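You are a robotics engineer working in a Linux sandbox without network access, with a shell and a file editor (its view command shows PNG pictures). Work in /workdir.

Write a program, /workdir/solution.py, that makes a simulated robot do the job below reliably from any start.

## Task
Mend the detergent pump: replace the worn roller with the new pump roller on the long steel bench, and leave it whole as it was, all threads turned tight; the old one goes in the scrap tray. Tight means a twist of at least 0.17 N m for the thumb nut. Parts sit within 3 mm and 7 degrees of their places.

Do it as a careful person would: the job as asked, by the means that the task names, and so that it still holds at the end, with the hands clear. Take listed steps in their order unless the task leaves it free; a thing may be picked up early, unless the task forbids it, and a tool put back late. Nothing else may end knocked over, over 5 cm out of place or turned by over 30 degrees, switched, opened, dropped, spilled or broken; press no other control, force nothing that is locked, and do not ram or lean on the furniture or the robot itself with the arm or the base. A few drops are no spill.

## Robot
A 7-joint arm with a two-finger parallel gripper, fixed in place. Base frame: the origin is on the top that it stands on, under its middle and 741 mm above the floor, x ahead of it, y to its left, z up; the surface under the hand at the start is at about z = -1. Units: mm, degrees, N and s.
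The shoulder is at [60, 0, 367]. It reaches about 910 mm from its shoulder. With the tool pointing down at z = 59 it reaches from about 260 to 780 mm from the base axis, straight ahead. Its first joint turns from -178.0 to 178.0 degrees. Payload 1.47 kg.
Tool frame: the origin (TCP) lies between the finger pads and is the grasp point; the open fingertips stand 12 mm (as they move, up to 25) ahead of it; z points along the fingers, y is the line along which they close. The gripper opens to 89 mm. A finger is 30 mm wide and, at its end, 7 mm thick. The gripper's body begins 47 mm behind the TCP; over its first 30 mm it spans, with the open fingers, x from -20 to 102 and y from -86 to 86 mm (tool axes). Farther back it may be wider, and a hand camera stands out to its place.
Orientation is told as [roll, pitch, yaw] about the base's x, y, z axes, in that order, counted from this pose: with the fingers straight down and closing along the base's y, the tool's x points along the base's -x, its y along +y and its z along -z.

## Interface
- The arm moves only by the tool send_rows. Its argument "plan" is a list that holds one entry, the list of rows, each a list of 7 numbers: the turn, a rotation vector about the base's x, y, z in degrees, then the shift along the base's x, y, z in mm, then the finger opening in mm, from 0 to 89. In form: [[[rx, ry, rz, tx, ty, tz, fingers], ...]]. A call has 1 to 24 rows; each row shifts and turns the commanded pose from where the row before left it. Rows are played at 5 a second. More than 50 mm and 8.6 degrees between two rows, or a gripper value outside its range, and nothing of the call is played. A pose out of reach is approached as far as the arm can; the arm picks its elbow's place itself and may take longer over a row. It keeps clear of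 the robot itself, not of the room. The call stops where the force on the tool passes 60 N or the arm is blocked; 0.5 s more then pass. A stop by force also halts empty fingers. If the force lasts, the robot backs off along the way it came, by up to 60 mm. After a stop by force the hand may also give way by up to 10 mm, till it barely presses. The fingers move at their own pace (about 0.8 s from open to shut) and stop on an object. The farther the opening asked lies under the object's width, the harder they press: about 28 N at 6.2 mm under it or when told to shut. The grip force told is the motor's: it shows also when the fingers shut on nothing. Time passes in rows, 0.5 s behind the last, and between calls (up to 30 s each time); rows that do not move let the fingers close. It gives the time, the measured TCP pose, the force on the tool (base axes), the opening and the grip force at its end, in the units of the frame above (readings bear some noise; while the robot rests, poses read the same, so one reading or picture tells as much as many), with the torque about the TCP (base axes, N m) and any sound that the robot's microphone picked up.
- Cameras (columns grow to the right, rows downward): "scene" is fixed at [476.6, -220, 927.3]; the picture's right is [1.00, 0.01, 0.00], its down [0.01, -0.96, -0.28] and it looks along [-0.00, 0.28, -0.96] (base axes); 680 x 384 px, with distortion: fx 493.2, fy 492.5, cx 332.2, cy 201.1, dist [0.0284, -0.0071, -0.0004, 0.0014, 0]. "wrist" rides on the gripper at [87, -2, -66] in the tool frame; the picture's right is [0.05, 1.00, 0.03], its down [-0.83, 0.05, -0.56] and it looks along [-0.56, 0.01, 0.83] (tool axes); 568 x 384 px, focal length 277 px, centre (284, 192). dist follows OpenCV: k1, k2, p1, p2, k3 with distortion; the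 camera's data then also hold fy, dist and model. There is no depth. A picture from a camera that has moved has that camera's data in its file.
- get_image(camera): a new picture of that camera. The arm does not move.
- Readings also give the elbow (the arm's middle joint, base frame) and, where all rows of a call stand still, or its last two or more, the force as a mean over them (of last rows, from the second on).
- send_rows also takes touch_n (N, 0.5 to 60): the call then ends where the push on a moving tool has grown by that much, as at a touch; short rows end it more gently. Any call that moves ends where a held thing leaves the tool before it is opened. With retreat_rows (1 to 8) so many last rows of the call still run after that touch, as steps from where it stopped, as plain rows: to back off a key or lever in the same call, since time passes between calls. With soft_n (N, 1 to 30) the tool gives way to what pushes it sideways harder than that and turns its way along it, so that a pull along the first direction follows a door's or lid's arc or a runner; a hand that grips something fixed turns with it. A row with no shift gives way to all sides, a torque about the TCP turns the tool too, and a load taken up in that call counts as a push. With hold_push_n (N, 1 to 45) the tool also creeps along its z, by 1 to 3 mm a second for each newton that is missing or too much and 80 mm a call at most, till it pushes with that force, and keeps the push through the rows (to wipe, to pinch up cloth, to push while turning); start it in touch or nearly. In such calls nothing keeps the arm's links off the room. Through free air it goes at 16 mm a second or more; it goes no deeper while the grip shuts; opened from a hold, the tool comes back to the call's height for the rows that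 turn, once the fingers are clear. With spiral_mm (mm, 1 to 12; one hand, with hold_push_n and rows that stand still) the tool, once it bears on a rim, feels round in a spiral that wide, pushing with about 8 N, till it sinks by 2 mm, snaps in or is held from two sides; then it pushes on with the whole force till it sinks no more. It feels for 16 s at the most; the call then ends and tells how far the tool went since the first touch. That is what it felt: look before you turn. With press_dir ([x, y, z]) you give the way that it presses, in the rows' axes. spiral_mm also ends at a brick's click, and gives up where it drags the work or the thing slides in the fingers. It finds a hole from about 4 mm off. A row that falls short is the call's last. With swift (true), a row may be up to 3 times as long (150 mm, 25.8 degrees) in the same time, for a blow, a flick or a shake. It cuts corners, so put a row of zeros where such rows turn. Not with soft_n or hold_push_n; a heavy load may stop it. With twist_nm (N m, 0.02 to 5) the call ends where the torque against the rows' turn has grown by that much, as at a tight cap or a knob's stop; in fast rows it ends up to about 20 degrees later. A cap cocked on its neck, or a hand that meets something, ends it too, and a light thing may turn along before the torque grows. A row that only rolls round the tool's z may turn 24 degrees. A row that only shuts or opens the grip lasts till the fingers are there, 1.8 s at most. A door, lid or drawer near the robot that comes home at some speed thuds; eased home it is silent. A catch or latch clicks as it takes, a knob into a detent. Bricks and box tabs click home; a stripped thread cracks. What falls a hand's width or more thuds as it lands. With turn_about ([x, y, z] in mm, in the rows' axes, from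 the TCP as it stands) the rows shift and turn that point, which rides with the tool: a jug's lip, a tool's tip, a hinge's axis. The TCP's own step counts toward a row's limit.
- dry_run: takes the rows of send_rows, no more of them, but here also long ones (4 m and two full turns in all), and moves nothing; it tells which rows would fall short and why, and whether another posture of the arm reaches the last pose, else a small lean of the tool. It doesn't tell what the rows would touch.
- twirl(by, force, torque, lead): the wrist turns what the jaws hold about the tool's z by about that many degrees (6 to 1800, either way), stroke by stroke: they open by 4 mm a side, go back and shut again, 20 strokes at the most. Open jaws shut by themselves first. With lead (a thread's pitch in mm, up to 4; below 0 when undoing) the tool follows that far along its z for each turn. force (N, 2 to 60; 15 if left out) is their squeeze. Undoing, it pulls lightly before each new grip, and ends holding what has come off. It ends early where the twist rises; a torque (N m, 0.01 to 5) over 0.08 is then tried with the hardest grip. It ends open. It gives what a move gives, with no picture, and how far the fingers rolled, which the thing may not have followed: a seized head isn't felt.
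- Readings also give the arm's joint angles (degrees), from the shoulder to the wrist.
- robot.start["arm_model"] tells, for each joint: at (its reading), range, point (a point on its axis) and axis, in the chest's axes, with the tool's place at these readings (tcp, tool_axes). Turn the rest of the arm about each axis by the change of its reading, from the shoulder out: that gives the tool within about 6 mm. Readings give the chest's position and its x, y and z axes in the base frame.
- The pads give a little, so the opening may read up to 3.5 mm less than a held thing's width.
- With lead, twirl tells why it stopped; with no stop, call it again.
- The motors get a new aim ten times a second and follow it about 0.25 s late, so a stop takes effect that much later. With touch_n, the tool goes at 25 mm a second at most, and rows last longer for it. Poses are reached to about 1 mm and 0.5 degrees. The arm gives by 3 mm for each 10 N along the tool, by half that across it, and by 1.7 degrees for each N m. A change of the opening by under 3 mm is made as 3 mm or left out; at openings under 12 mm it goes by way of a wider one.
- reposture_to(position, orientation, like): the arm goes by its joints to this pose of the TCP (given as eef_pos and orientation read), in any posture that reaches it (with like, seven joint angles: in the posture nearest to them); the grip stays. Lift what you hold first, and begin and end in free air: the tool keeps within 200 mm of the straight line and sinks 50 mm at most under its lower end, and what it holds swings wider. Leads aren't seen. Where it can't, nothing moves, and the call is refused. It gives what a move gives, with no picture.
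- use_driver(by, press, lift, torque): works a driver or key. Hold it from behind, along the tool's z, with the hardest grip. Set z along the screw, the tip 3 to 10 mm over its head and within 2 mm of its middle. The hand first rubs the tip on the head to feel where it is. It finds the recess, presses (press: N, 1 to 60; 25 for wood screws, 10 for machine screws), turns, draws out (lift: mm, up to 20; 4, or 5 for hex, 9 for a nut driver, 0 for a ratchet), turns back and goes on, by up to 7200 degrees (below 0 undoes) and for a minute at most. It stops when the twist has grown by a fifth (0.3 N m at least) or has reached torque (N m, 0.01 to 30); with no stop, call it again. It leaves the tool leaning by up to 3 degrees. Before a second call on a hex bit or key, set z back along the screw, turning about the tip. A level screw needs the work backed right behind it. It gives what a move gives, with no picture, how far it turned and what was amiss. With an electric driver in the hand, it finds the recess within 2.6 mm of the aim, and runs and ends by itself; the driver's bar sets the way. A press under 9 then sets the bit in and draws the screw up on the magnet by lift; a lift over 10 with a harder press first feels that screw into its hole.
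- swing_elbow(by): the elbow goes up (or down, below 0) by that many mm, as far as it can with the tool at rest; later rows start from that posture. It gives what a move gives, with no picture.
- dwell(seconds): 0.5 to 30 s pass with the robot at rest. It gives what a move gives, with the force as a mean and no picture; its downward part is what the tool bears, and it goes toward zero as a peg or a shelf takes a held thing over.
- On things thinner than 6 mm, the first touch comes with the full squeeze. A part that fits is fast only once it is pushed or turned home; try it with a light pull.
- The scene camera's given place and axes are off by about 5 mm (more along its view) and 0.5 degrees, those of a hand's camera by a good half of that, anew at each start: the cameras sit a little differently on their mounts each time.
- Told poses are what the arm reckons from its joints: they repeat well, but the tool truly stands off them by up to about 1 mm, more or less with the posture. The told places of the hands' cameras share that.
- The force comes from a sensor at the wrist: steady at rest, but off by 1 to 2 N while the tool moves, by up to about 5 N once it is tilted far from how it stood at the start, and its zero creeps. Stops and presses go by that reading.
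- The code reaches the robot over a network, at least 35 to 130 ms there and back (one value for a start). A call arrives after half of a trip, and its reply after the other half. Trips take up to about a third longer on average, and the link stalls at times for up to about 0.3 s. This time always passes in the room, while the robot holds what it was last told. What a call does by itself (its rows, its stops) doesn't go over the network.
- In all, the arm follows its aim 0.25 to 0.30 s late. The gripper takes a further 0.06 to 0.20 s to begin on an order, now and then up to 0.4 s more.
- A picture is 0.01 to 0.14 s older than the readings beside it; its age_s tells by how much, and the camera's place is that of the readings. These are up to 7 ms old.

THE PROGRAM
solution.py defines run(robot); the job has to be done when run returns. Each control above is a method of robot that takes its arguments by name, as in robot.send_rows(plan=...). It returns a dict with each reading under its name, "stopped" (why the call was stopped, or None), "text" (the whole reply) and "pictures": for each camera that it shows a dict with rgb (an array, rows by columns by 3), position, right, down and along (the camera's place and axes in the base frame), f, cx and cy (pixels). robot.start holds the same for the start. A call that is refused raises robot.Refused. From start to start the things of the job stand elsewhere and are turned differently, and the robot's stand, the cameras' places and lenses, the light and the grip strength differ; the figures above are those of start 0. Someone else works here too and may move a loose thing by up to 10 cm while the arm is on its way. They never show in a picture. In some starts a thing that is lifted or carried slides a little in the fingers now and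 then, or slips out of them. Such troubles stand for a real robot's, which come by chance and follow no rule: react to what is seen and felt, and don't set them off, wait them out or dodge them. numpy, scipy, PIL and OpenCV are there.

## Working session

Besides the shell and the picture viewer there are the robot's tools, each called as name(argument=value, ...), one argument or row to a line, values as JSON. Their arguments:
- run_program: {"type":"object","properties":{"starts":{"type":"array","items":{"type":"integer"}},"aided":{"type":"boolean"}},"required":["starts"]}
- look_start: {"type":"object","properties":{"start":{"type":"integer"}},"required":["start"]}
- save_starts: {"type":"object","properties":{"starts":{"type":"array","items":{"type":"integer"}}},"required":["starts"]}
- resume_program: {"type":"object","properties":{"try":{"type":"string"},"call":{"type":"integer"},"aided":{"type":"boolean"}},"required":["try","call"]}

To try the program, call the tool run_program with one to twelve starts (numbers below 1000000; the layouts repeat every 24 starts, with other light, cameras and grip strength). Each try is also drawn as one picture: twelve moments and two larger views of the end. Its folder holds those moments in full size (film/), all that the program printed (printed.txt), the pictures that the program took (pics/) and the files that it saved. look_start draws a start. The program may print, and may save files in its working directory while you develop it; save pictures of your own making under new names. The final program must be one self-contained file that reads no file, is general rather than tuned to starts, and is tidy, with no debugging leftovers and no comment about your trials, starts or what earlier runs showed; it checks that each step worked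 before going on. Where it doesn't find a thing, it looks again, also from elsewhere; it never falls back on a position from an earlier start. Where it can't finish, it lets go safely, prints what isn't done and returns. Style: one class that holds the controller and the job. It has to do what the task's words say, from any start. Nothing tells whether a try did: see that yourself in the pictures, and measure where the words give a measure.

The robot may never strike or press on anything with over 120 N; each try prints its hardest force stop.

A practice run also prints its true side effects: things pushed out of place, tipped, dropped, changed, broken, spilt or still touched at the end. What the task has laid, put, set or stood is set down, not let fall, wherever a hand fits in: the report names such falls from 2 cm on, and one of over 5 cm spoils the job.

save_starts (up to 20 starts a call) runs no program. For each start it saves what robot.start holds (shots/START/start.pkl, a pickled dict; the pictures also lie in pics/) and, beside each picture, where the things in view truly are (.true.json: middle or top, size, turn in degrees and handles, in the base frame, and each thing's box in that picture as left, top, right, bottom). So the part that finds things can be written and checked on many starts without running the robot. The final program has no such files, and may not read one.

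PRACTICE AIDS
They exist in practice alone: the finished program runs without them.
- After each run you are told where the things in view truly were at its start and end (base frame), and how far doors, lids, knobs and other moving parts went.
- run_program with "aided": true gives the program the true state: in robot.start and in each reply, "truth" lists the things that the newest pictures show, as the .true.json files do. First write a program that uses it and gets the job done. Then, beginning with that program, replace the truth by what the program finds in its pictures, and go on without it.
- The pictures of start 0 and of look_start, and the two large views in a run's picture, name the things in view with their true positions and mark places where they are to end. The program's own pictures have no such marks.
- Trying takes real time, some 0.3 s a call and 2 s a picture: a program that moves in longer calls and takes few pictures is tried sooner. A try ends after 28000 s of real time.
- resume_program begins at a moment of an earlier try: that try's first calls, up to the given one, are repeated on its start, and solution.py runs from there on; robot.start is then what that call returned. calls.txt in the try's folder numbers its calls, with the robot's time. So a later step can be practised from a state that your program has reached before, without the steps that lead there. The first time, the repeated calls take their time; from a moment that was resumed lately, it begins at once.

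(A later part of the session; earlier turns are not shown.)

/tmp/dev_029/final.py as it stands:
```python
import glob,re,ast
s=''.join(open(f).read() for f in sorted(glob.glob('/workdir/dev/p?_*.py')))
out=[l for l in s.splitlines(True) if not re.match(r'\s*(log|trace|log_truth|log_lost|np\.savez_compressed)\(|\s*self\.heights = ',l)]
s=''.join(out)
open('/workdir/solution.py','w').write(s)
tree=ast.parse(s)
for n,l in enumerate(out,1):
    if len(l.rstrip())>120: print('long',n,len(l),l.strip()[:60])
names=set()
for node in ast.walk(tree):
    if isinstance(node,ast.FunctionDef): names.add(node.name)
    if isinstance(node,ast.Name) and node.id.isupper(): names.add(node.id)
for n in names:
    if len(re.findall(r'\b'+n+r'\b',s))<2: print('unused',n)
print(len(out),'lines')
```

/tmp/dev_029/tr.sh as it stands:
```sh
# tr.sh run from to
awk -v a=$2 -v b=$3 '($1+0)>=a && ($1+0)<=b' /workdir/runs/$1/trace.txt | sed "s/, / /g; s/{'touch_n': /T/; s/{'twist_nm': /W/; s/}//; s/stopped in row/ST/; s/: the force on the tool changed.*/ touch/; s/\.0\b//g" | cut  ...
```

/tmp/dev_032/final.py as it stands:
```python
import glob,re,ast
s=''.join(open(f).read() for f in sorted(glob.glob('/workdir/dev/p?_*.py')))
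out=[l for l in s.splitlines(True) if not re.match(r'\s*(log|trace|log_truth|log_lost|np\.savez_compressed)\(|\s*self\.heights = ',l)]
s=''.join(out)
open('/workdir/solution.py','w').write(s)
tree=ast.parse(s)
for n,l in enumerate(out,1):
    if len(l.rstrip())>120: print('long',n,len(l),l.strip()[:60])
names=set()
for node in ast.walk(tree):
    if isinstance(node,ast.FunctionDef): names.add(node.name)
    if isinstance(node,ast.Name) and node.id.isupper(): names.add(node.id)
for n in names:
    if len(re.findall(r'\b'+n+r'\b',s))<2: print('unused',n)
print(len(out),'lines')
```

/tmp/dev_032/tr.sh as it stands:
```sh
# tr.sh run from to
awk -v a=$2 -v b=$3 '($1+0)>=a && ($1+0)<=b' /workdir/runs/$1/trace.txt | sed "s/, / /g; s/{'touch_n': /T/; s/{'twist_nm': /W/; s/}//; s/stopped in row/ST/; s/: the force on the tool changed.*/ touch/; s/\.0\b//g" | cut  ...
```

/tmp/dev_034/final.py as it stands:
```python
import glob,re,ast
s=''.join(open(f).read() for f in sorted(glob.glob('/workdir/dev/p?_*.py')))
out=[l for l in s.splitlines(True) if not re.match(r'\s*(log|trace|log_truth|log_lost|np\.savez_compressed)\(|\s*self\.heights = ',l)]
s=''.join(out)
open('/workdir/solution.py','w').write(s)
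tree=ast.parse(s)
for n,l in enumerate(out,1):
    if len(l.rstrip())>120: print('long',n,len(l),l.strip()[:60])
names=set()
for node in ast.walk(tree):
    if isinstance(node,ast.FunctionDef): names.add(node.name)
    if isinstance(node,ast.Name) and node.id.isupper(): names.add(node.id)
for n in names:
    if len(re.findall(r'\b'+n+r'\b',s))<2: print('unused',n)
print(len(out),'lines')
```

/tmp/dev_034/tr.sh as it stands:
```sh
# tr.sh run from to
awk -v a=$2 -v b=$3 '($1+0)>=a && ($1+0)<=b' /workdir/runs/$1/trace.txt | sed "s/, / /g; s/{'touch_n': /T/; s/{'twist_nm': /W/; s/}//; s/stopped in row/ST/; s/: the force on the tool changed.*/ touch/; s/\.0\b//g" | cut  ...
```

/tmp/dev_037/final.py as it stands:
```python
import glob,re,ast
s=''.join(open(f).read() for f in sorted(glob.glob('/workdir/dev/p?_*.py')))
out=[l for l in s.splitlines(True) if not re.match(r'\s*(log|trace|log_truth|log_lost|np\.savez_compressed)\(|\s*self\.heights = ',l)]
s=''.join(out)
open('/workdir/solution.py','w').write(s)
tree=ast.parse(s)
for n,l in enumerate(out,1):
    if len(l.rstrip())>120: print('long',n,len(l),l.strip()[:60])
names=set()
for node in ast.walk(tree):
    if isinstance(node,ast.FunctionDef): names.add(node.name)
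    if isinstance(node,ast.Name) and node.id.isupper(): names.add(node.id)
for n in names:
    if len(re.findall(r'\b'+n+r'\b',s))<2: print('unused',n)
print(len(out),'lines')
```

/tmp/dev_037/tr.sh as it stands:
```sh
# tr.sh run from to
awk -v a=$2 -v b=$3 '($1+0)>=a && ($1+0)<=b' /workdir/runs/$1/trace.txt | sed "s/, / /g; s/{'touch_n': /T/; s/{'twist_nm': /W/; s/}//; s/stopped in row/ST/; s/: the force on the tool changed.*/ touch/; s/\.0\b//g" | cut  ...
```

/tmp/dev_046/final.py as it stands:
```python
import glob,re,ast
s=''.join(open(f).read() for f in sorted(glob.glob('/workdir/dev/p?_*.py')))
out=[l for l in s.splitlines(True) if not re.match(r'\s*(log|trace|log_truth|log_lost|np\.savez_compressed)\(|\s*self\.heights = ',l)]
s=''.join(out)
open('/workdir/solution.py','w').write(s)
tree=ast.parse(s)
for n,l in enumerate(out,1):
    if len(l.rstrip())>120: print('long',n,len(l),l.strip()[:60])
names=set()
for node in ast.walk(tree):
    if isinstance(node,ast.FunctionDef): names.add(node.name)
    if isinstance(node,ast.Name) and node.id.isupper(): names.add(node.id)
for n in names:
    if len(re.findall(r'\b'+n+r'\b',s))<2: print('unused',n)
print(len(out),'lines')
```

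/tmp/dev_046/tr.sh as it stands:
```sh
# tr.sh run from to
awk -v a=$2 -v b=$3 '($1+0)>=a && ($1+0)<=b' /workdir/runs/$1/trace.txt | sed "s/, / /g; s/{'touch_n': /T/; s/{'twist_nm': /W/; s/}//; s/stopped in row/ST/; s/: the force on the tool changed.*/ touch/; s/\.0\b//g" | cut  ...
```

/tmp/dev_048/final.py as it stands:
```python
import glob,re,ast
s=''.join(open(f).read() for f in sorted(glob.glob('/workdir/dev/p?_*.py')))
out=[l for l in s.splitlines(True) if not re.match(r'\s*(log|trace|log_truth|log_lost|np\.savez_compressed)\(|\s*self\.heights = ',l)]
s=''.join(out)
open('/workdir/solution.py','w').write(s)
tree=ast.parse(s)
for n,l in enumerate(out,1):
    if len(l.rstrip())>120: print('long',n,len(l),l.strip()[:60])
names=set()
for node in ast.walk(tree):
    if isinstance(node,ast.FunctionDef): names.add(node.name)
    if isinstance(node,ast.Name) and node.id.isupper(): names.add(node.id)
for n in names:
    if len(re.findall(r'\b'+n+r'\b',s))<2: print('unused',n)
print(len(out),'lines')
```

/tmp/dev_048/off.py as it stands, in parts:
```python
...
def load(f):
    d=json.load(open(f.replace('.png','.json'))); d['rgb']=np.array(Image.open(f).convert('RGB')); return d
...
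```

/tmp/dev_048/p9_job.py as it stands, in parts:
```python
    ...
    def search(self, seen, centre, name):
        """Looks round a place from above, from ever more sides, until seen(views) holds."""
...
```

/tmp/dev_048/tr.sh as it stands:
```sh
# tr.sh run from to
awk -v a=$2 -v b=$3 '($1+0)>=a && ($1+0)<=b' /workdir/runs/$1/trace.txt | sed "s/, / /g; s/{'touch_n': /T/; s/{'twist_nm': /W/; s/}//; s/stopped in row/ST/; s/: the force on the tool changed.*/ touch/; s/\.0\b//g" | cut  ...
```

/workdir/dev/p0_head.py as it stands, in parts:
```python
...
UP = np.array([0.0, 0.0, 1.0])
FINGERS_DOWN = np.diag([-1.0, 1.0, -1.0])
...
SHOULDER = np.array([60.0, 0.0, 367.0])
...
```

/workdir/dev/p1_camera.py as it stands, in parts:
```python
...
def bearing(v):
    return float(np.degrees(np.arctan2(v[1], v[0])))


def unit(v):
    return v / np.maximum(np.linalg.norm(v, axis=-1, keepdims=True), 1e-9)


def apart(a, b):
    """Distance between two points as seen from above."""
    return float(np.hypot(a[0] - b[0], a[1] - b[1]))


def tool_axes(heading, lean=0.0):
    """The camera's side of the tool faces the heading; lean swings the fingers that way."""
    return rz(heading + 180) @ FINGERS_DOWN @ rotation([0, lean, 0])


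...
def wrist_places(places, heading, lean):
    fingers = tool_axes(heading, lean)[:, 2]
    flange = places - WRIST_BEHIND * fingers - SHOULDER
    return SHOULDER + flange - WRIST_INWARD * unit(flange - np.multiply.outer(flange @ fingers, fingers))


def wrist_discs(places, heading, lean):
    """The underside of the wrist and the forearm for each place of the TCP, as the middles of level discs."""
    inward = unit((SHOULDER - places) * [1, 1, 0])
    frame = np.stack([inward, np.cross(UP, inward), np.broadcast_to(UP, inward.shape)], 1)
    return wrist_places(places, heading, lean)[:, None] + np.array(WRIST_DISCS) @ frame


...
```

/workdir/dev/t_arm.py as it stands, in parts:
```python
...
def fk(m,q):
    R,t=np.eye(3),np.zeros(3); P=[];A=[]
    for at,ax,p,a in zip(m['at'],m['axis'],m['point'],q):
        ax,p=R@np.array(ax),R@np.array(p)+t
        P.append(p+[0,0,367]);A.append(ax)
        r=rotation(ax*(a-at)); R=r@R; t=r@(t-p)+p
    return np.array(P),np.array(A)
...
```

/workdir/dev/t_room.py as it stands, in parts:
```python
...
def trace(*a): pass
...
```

```bash
cd /workdir && cat runs/051*/log.txt | cut -c1-170; sh dev/tr.sh 051_start72017 8 26; echo "WRIST_DISCS = ((-6, 0, -52), (84, 0, -17))" >> solution.py
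```

```text
pose room 7.12 [-140.34, -28.95, 19.85] -30.0 0 @0
pose room 7.12 [-140.34, -28.95, 19.85] -30.0 0 @0
over thumb nut 0.02 [1.84, 2.28, -0.0] -0.0 @4
see thumb nut [222.6, 325.9, -2.15] [0.92, 0.62, 0.89, 0.51] @11
seen thumb nut bench [222.95, 323.91, 17.73] 0.0 @11
pose room 2.0 [-155.25, -78.0, 19.88] 0.0 8 @11
pose room 2.0 [-155.25, -78.0, 19.88] 0.0 8 @11
over thumb nut 0.99 [-0.49, 0.06, -0.0] -0.0 @15
MISHAP take the arm was blocked [228.1, 331.0, 46.8] 36.1 @18
truth [] @22
pose room -2.58 [-155.48, -77.56, 19.88] -70.0 20 @22
pose room -2.58 [-155.48, -77.56, 19.88] -70.0 20 @22
pose room -2.58 [-155.48, -77.56, 19.88] -70.0 20 @22
pose room -6.51 [-155.48, -77.56, 19.88] -60.0 16 @22
pose room 0.97 [-155.48, -77.56, 19.88] -60.0 24 @22
pose room -7.51 [-155.48, -77.56, 19.88] -60.0 12 @22
pose room 2.0 [-155.48, -77.56, 19.88] -60.0 24 @22
pose room 0.97 [-155.48, -77.56, 19.88] -60.0 24 @22
over thumb nut 0.92 [-0.25, 0.27, -0.0] -0.0 @27
grip thumb nut [-6.75, 0.0, 11.2, 24.0] 0.65 [0.25, 0.18, 0.0, -0.0, -0.0] 0.72 [0.24, 0.17, -0.22, -2.52, -0.0] @34
RESULT None @35
pose room 16.8 [-122.81, 51.44, 19.88] 0.0 24.0 @35
seat thumb nut [-1.07, -0.56, 0.1] @40
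pose room 19.66 [-123.87, 52.0, 19.98] 170.0 0 @42
pose room 19.66 [-123.87, 52.0, 19.98] 170.0 0 @42
over thumb nut 0.82 [0.36, 0.21, 0.0] -0.0 @47
grip thumb nut [0.19, -0.0, 10.87, -0.09] 0.44 [0.32, 0.04, 0.0, -0.0, -0.0] 0.53 [1.76, 0.29, -0.69, 2.9, -0.0] @54
REPOSTURE 108.5 [-10.5, 44.2, 108.5, 121.4, -42.7, 79.0, -111.6] @56
pump 0.88 [246.64, 495.92] 55.7 @61
pump 0.88 [246.64, 495.92] 55.7 @61
grip thumb nut [0.19, -0.0, 10.87, -0.09] 0.9 [-0.17, 0.05, 0.0, -0.0, 0.0] 0.92 [0.21, 0.08, -0.35, -1.33, -0.0] @61
seat thumb nut [0.1, -0.58, 7.78] @66
RESULT None @70
REPOSTURE 99.2 [-21.3, -1.3, 91.6, 115.5, 2.0, 64.4, 54.0] @72
8 pic [180.3 336.1 335.4] [0 -0.1 -109.8] 52.1
9 t556 n9 [70 10.2 28.2 0] 52  > [191.3 364.5 334.7] e [0.3 0.5 -0.3] o [-0.1 -0.2 -39.4] F [-0.7 -0.5 0.2] T 0.02 g 52.1 j [64 -16 5 132 1 64 -72] 
10 t556 n1 [0 0 0 0] 52  > [191.3 364.2 334.7] e [0.3 0.2 -0.3] o [-0.1 -0.2 -39.5] F [-0.6 -0.6 0.1] T 0.02 g 52.1 j [64 -16 5 132 2 64 -72] 
11 pic [191.3 364.2 334.7] [-0.1 -0.2 -39.5] 52.1
12 t561 n11 [-84.7 31 -41.4 0] 52  > [222 322.9 335.4] e [0 0.3 0.4] o [0 7.7 -124.3] F [-0.4 -0.1 -0.1] T 0.01 g 52.1 j [49 -28 13 144 6 57 2] 
13 t563 n7 [0 0 0 -215.9] 52  > [221.9 322.5 119.3] e [-0.1 -0.1 0.2] o [0.1 7.6 -124.2] F [-0.8 -0.3 -0.2] T 0.01 g 52.1 j [44 4 17 158 -11 11 17] 
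14 t564 n1 [0 0 0 0] 52  > [221.5 322.8 119.6] e [-0.5 0.2 0.5] o [0 7.7 -124.1] F [-0.4 -0.1 0] T 0.02 g 52.1 j [44 4 17 158 -11 11 16] 
15 pic [221.5 322.8 119.6] [0 7.7 -124.1] 52.1
16 t566 n1 [0 0 0 0] 36  > [221.6 322.8 119.6] e [-0.4 0.2 0.5] o [0 7.7 -124.1] F [-0.5 0.2 -0.4] T 0.02 g 36.1 j [44 4 17 158 -11 11 16] 
17 t569 n15 [0 0 -0.1 -73.5] 36 T6 > [222.6 323.5 45.6] e [0.6 1 0] o [0 7.7 -124.2] F [-0.7 0.1 0.3] T 0.02 g 36.1 j [64 23 -6 153 -31 -4 33] 
18 t571 n3 [0 -1 -0.8 -11.5] 36 T6 > [228.1 331 46.8] e [7.1 9.3 12.7] o [-0.1 9.4 -124.5] F [-0.8 -0.3 0] T -0.01 g 36.1 j [66 23 -9 153 -31 -6 34] ST 3: the arm was blocked (forearm on som
19 t572 n2 [0 0 0 0] 36  > [227.4 330.5 46.8] e [-0.7 -0.5 0] o [-0.1 9.4 -124.4] F [-0.7 0 0.3] T 0.01 g 36.1 j [66 23 -9 153 -31 -6 34] 
20 t575 n14 [0 0 0 35] 36 T5 > [226.4 329.7 80.5] e [-1.7 -1.3 -1.3] o [-0.1 9.2 -124.4] F [0.1 0.4 0.2] T 0.02 g 36.1 j [56 15 1 155 -29 1 31] 
21 pic [226.4 329.7 80.5] [-0.1 9.2 -124.4] 36.1
22 pic [226.4 329.7 80.5] [-0.1 9.2 -124.4] 36.1
23 t580 n6 [0 0 0 200] 52  > [226.9 330 281.5] e [-1.2 -1 -0.3] o [0 9 -124.3] F [-0.2 1.1 0.4] T 0 g 52.1 j [45 -24 19 149 9 45 1] 
24 t582 n8 [-60 -3 -7.2 0] 52  > [224.1 322.8 280.5] e [-1 -1 -1.3] o [-0.2 23.4 175.5] F [-0.9 0.9 0.1] T -0.02 g 52.1 j [23 -33 50 150 3 46 72] 
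25 t585 n7 [0 0 0 -224.3] 52  > [224 322.7 56.4] e [-1.1 -1.1 -1.1] o [0.1 23.7 175.7] F [-1 0 0.2] T 0.04 g 52.1 j [37 24 30 145 -84 34 148] 
26 t586 n1 [0 0 0 0] 52  > [224 322.6 56.3] e [-1.1 -1.2 -1.2] o [0.1 23.7 175.8] F [-0.8 -0.1 0.3] T 0.04 g 52.1 j [37 24 30 145 -84 34 148] 
```

resume_program(
  try="048_start72017",
  call=340,
)

```text
start 72017: the program ran to its end; ended at 652 s after 72 calls; force stops 0; side effects: none; picture: runs/052_start72017/film.png
truly, at the start (base frame, mm): pump roller middle [245.0, 473.0, 56.0], turned 56.0 degrees; pump roller middle [268.0, 507.0, 56.0], turned 56.0 degrees; pump roller middle [397.0, 473.0, 9.0], turned -102.0 degrees; roller retainer middle [242.0, 500.0, 76.0], turned 56.0 degrees; pump cover middle [247.0, 496.0, 75.0], turned 56.0 degrees; thumb nut middle [212.0, 446.0, 103.0], turned 121.0 degrees; thumb nut middle [281.0, 547.0, 102.0], turned 56.0 degrees; worn roller middle [227.0, 510.0, 56.0], turned 56.0 degrees; scrap tray top [327.0, 634.0, 1.0], turned 35.0 degrees; pivot pin middle [-9.0, 418.0, 4.0], turned -46.0 degrees; draw lever middle [-60.0, 385.0, 29.0], turned 44.0 degrees; draw lever middle [-14.0, 322.0, 29.0], turned 31.0 degrees; leaflet middle [80.0, 672.0, 130.0], turned 44.0 degrees; detergent pump middle [255.0, 490.0, 48.0], turned 56.0 degrees; dish soap bottle middle [279.0, 242.0, 127.0], turned 69.0 degrees; ice cream tap middle [-191.0, 254.0, 64.0], turned 41.0 degrees
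truly, at the end (base frame, mm): pump roller middle [246.0, 473.0, 56.0], turned 56.0 degrees; pump roller middle [269.0, 507.0, 56.0], turned 56.0 degrees; pump roller middle [227.0, 509.0, 56.0], turned -102.0 degrees; roller retainer middle [242.0, 499.0, 76.0], turned 55.0 degrees; pump cover middle [247.0, 496.0, 75.0], turned 56.0 degrees; thumb nut middle [213.0, 445.0, 109.0], turned 0.0 degrees; thumb nut middle [400.0, 544.0, 7.0], turned 136.0 degrees; worn roller middle [327.0, 635.0, 13.0], turned 47.0 degrees; scrap tray top [327.0, 634.0, 1.0], turned 35.0 degrees; carbon cartridge middle [401.0, 341.0, 110.0], turned -23.0 degrees; detergent pump middle [256.0, 490.0, 48.0], turned 56.0 degrees; dish soap bottle middle [278.0, 233.0, 127.0], turned 70.0 degrees; leaflet middle [80.0, 672.0, 130.0], turned 44.0 degrees; pivot pin middle [-9.0, 418.0, 4.0], turned -46.0 degrees; sediment cartridge middle [524.0, 443.0, 110.0], turned -77.0 degrees; scrap tray middle [327.0, 634.0, 11.0], turned 35.0 degrees
truly, parts that move: pizza box left side turns from 90 (shut) to 0 (open) degrees: 0 at the start, 0 to 0 on the way, 0 at the end; pizza box left front ear turns from 90 (shut) to 0 (open) degrees: 0 at the start, 0 to 0 on the way, 0 at the end; pizza box left back ear turns from 90 (shut) to 0 (open) degrees: 0 at the start, 0 to 0 on the way, 0 at the end
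```

```bash
cd /workdir && cp /tmp/solution_048.py solution.py; cat runs/052*/log.txt | cut -c1-170
```

```text
pose room 13.7 [-140.34, -28.95, 19.85] -30.0 0 @0
pose room 13.7 [-140.34, -28.95, 19.85] -30.0 0 @0
over thumb nut 0.02 [1.33, 1.92, -0.0] 0.0 @4
see thumb nut [222.6, 325.9, -2.15] [0.94, 0.65, 0.91, 0.52] @11
seen thumb nut bench [222.99, 323.96, 17.73] 0.0 @11
pose room 8.15 [-155.18, -78.0, 19.88] 0.0 0 @11
pose room 8.15 [-155.18, -78.0, 19.88] 0.0 0 @11
over thumb nut 1.0 [-0.45, -0.07, -0.0] 0.0 @15
MISHAP take the arm was blocked [230.0, 334.0, 46.3] 36.1 @18
truth [] @22
pose room -1.0 [-155.5, -77.67, 19.88] -60.0 4 @22
pose room -1.0 [-155.5, -77.67, 19.88] -60.0 4 @22
pose room -1.0 [-155.5, -77.67, 19.88] -60.0 4 @22
pose room 2.0 [-155.5, -77.67, 19.88] 120.0 -8 @22
pose room 2.0 [-155.5, -77.67, 19.88] -60.0 8 @22
pose room 2.0 [-155.5, -77.67, 19.88] 110.0 -8 @22
pose room 2.0 [-155.5, -77.67, 19.88] -60.0 8 @22
pose room 2.0 [-155.5, -77.67, 19.88] 120.0 -8 @22
over thumb nut 0.89 [0.5, 0.24, -0.0] -0.0 @30
grip thumb nut [7.96, 0.0, 11.99, -8.01] 0.72 [0.47, -0.08, 0.0, -0.0, -0.0] 0.73 [0.45, -0.05, -0.15, -1.02, -0.0] @37
RESULT None @38
pose room 35.0 [55.29, -136.76, 19.88] 50.0 -8.01 @38
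seat thumb nut [0.71, 1.8, -0.13] @43
pose room 6.22 [57.17, -136.33, 19.75] 0.0 0 @45
pose room 6.22 [57.17, -136.33, 19.75] 0.0 0 @45
over thumb nut 1.0 [-1.14, -0.54, -0.0] -0.0 @49
grip thumb nut [-0.25, -0.0, 11.0, 0.04] 0.85 [0.04, -0.3, 0.0, -0.0, 0.0] 0.87 [3.68, -0.03, -3.4, -3.8, 0.0] @56
pump 0.86 [246.69, 495.92] 55.64 @61
pump 0.86 [246.7, 495.93] 55.64 @61
grip thumb nut [-0.21, -0.3, 11.0, 0.04] 0.9 [-0.07, 0.3, -0.0, 0.0, 0.0] 0.9 [-0.17, 0.29, 0.11, 0.26, 0.0] @61
seat thumb nut [-0.69, -2.27, 7.74] @66
RESULT None @70
```

```bash
cd /workdir && cat > dev/t_swiv2.py <<'E'
exec(open('/workdir/dev/off.py').read())
exec(open('/workdir/dev/t_arm.py').read().split("def tile")[0].split("import pickle")[1])
import pickle; m=pickle.load(open('/workdir/shots/0/start.pkl','rb'))['arm_model']
def bend(p,h,le):
    w=wrist_places(p,h,le)-SHOULDER; d=np.linalg.norm(w)
    dip=np.arccos(np.clip((351.2**2+d*d-297.7**2)/(2*351.2*d),-1,1))-np.arcsin(w[2]/d)+0.2225
    f=np.cos(dip)*unit(w*[1,1,0])-np.sin(dip)*UP
    return np.degrees(np.arccos(f@tool_axes(h,le)[:,2])),f
out=[]
for f in sorted(glob.glob('/workdir/runs/0[2-5]*/trace.txt')):
    last=None
    for l in open(f):
        g=re.search(r'> (\[[^\]]*\]).* o (\[[^\]]*\]).* j (\[[^\]]*\])',l)
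        if not g: continue
        p,o,q=[np.array(ast.literal_eval(t)) for t in g.groups()]
        if p[2]>50 or (last is not None and apart(p,last)<20): continue
        last=p
        ax=Rot.from_euler('xyz',o,degrees=True).as_matrix()@FINGERS_DOWN
        h,le=bearing(ax[:,1])+90,np.degrees(np.arcsin(ax[2,0]))
        P,A=fk(m,q); D=wrist_discs(p[None],h,le)[0]
        # how far the true wrist sticks out of the model
        ex=max(min(apart(c,d) for d in D)+40-58 for c in (P[5]-36*A[5],P[5]+14*A[5]))
        low=min(c[2] for c in (P[5]-70*A[5],P[5]+45*A[5]))-38-D[1,2]
        out.append((int(f.split('/')[-2][:3]),bend(p,h,le)[0],le,q[5],q[2],ex,low))
o=np.array(out); np.set_printoptions(precision=0,suppress=True,linewidth=160)
print(o[o[:,0]>=51])
for name,s in (('upright',np.abs(o[:,2])<3),('small',(np.abs(o[:,2])>=3)&(np.abs(o[:,2])<21)),('big',np.abs(o[:,2])>=21)):
  for a,b in ((0,5),(5,10),(10,15),(15,20),(20,30),(30,45),(45,180)):
    t=s&(o[:,1]>=a)&(o[:,1]<b)
    if t.any(): print(name,a,b,t.sum(),np.percentile(o[t,5],[10,50,75,90,100]),np.percentile(o[t,6],[0,10,50]))
E
python3 dev/t_swiv2.py
```

```text
[[51.  5.  8. -4. -6. 12. 13.]
 [51. 25. 24. 24. 32. 93. 40.]
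 [52.  9.  0.  9.  6.  3. 16.]
 [52. 41. -8. 41.  0.  0. 16.]]
upright 0 5 38 [-7. 10. 20. 35. 51.] [13. 14. 16.]
upright 5 10 41 [-3.  6. 12. 18. 55.] [13. 14. 16.]
upright 10 15 55 [-7. -1. 10. 13. 29.] [12. 13. 16.]
upright 15 20 68 [-7.  3.  8. 14. 34.] [11. 13. 16.]
upright 20 30 90 [-7.  3. 11. 15. 19.] [10. 13. 15.]
upright 30 45 89 [-7. -1.  4. 10. 15.] [ 8. 12. 16.]
upright 45 180 50 [-8.  0.  4. 10. 14.] [ 8. 11. 15.]
small 0 5 2 [-0.  5.  9. 11. 12.] [13. 13. 14.]
small 5 10 7 [-0. 19. 32. 53. 68.] [ 9.  9. 14.]
small 10 15 3 [ 5. 14. 15. 16. 17.] [12. 12. 12.]
small 15 20 3 [16. 21. 59. 82. 97.] [14. 15. 16.]
small 20 30 17 [ -0.  12.  19.  56. 115.] [ 7.  8. 13.]
small 30 45 27 [-8. -2.  3.  4. 22.] [-26.  -2.   9.]
small 45 180 19 [-7. -2.  0.  2. 11.] [-5.  8. 13.]
big 10 15 1 [45. 45. 45. 45. 45.] [11. 11. 11.]
big 15 20 1 [-9. -9. -9. -9. -9.] [4. 4. 4.]
big 20 30 15 [10. 40. 53. 81. 93.] [-0.  4. 21.]
big 30 45 32 [ 7. 12. 16. 45. 78.] [-64. -27.  -7.]
big 45 180 84 [ 6. 13. 28. 59. 99.] [-65. -44. -13.]
```

```bash
cd /workdir && python3 dev/final.py && awk 'length>120' solution.py | wc -l && md5sum solution.py && diff /tmp/solution_048.py solution.py; cp solution.py /tmp/solution_053.py && rm -rf /tmp/dev_053 && mkdir /tmp/dev_053 && cp dev/p?_*.py /tmp/dev_053/
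```

```text
unused __init__
1660 lines
0
09315346582140468dccf0faad9fdd69  solution.py
38a39,40
> # The forearm joins the wrist from the right. Discs (inward, right, up) cover both, with room for their sway.
> WRIST_DISCS, WRIST_RADIUS = ((-6, -18, -52), (0, 46, -54), (84, 30, -17)), 58.0
107a110,116
> def wrist_discs(places, heading, lean):
>     """The underside of the wrist and the forearm for each place of the TCP, as the middles of level discs."""
>     inward = unit((SHOULDER - places) * [1, 1, 0])
>     frame = np.stack([inward, np.cross(UP, inward), np.broadcast_to(UP, inward.shape)], 1)
>     return wrist_places(places, heading, lean)[:, None] + np.array(WRIST_DISCS) @ frame
> 
> 
665a675,677
>             if "blocked" in str(self.reading["stopped"]):
>                 self.note_block()
>                 raise RuntimeError("the arm was blocked")
957a970,977
>     def note_block(self):
>         """Maps the tall things near the wrist as larger than they looked, so that the next way keeps off them."""
>         self.aim, self.aim_axes = self.position, self.axes
>         if self.room is not None:
>             near = self.cells_near(wrist_places(self.aim, self.heading, self.lean), 150)
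>             self.relief[near & (self.room_at(self.grid + 150 * UP) < 15)] = LEVELS[-2]
>             self.chart()
> 
959c979,982
<         """The room left round the hand, the wrist and a carried part, for each place of the TCP."""
---
>         """The room left round the hand, the wrist and a carried part, for each place of the TCP.
> 
>         Spare room at the wrist counts for more, as its discs already hold a margin.
>         """
969,972c992,994
<         inward = unit((SHOULDER - places) * [1, 1, 0])[:, None]
<         wrist = (wrist_places(places, heading, lean) - places)[:, None] + inward * [[-6], [84]] - np.outer([52, 17], UP)
<         points = places[:, None] + np.concatenate([np.tile(discs[:, :3], (len(places), 1, 1)), wrist], 1)
<         return np.min(self.room_at(points) - [*discs[:, 3], 58, 58], 1)
---
>         hand = self.room_at(places[:, None] + discs[:, :3]) - discs[:, 3]
>         wrist = self.room_at(wrist_discs(places, heading, lean)) - WRIST_RADIUS
>         return np.hstack([hand, np.maximum(wrist, 3 * wrist)]).min(1)
```

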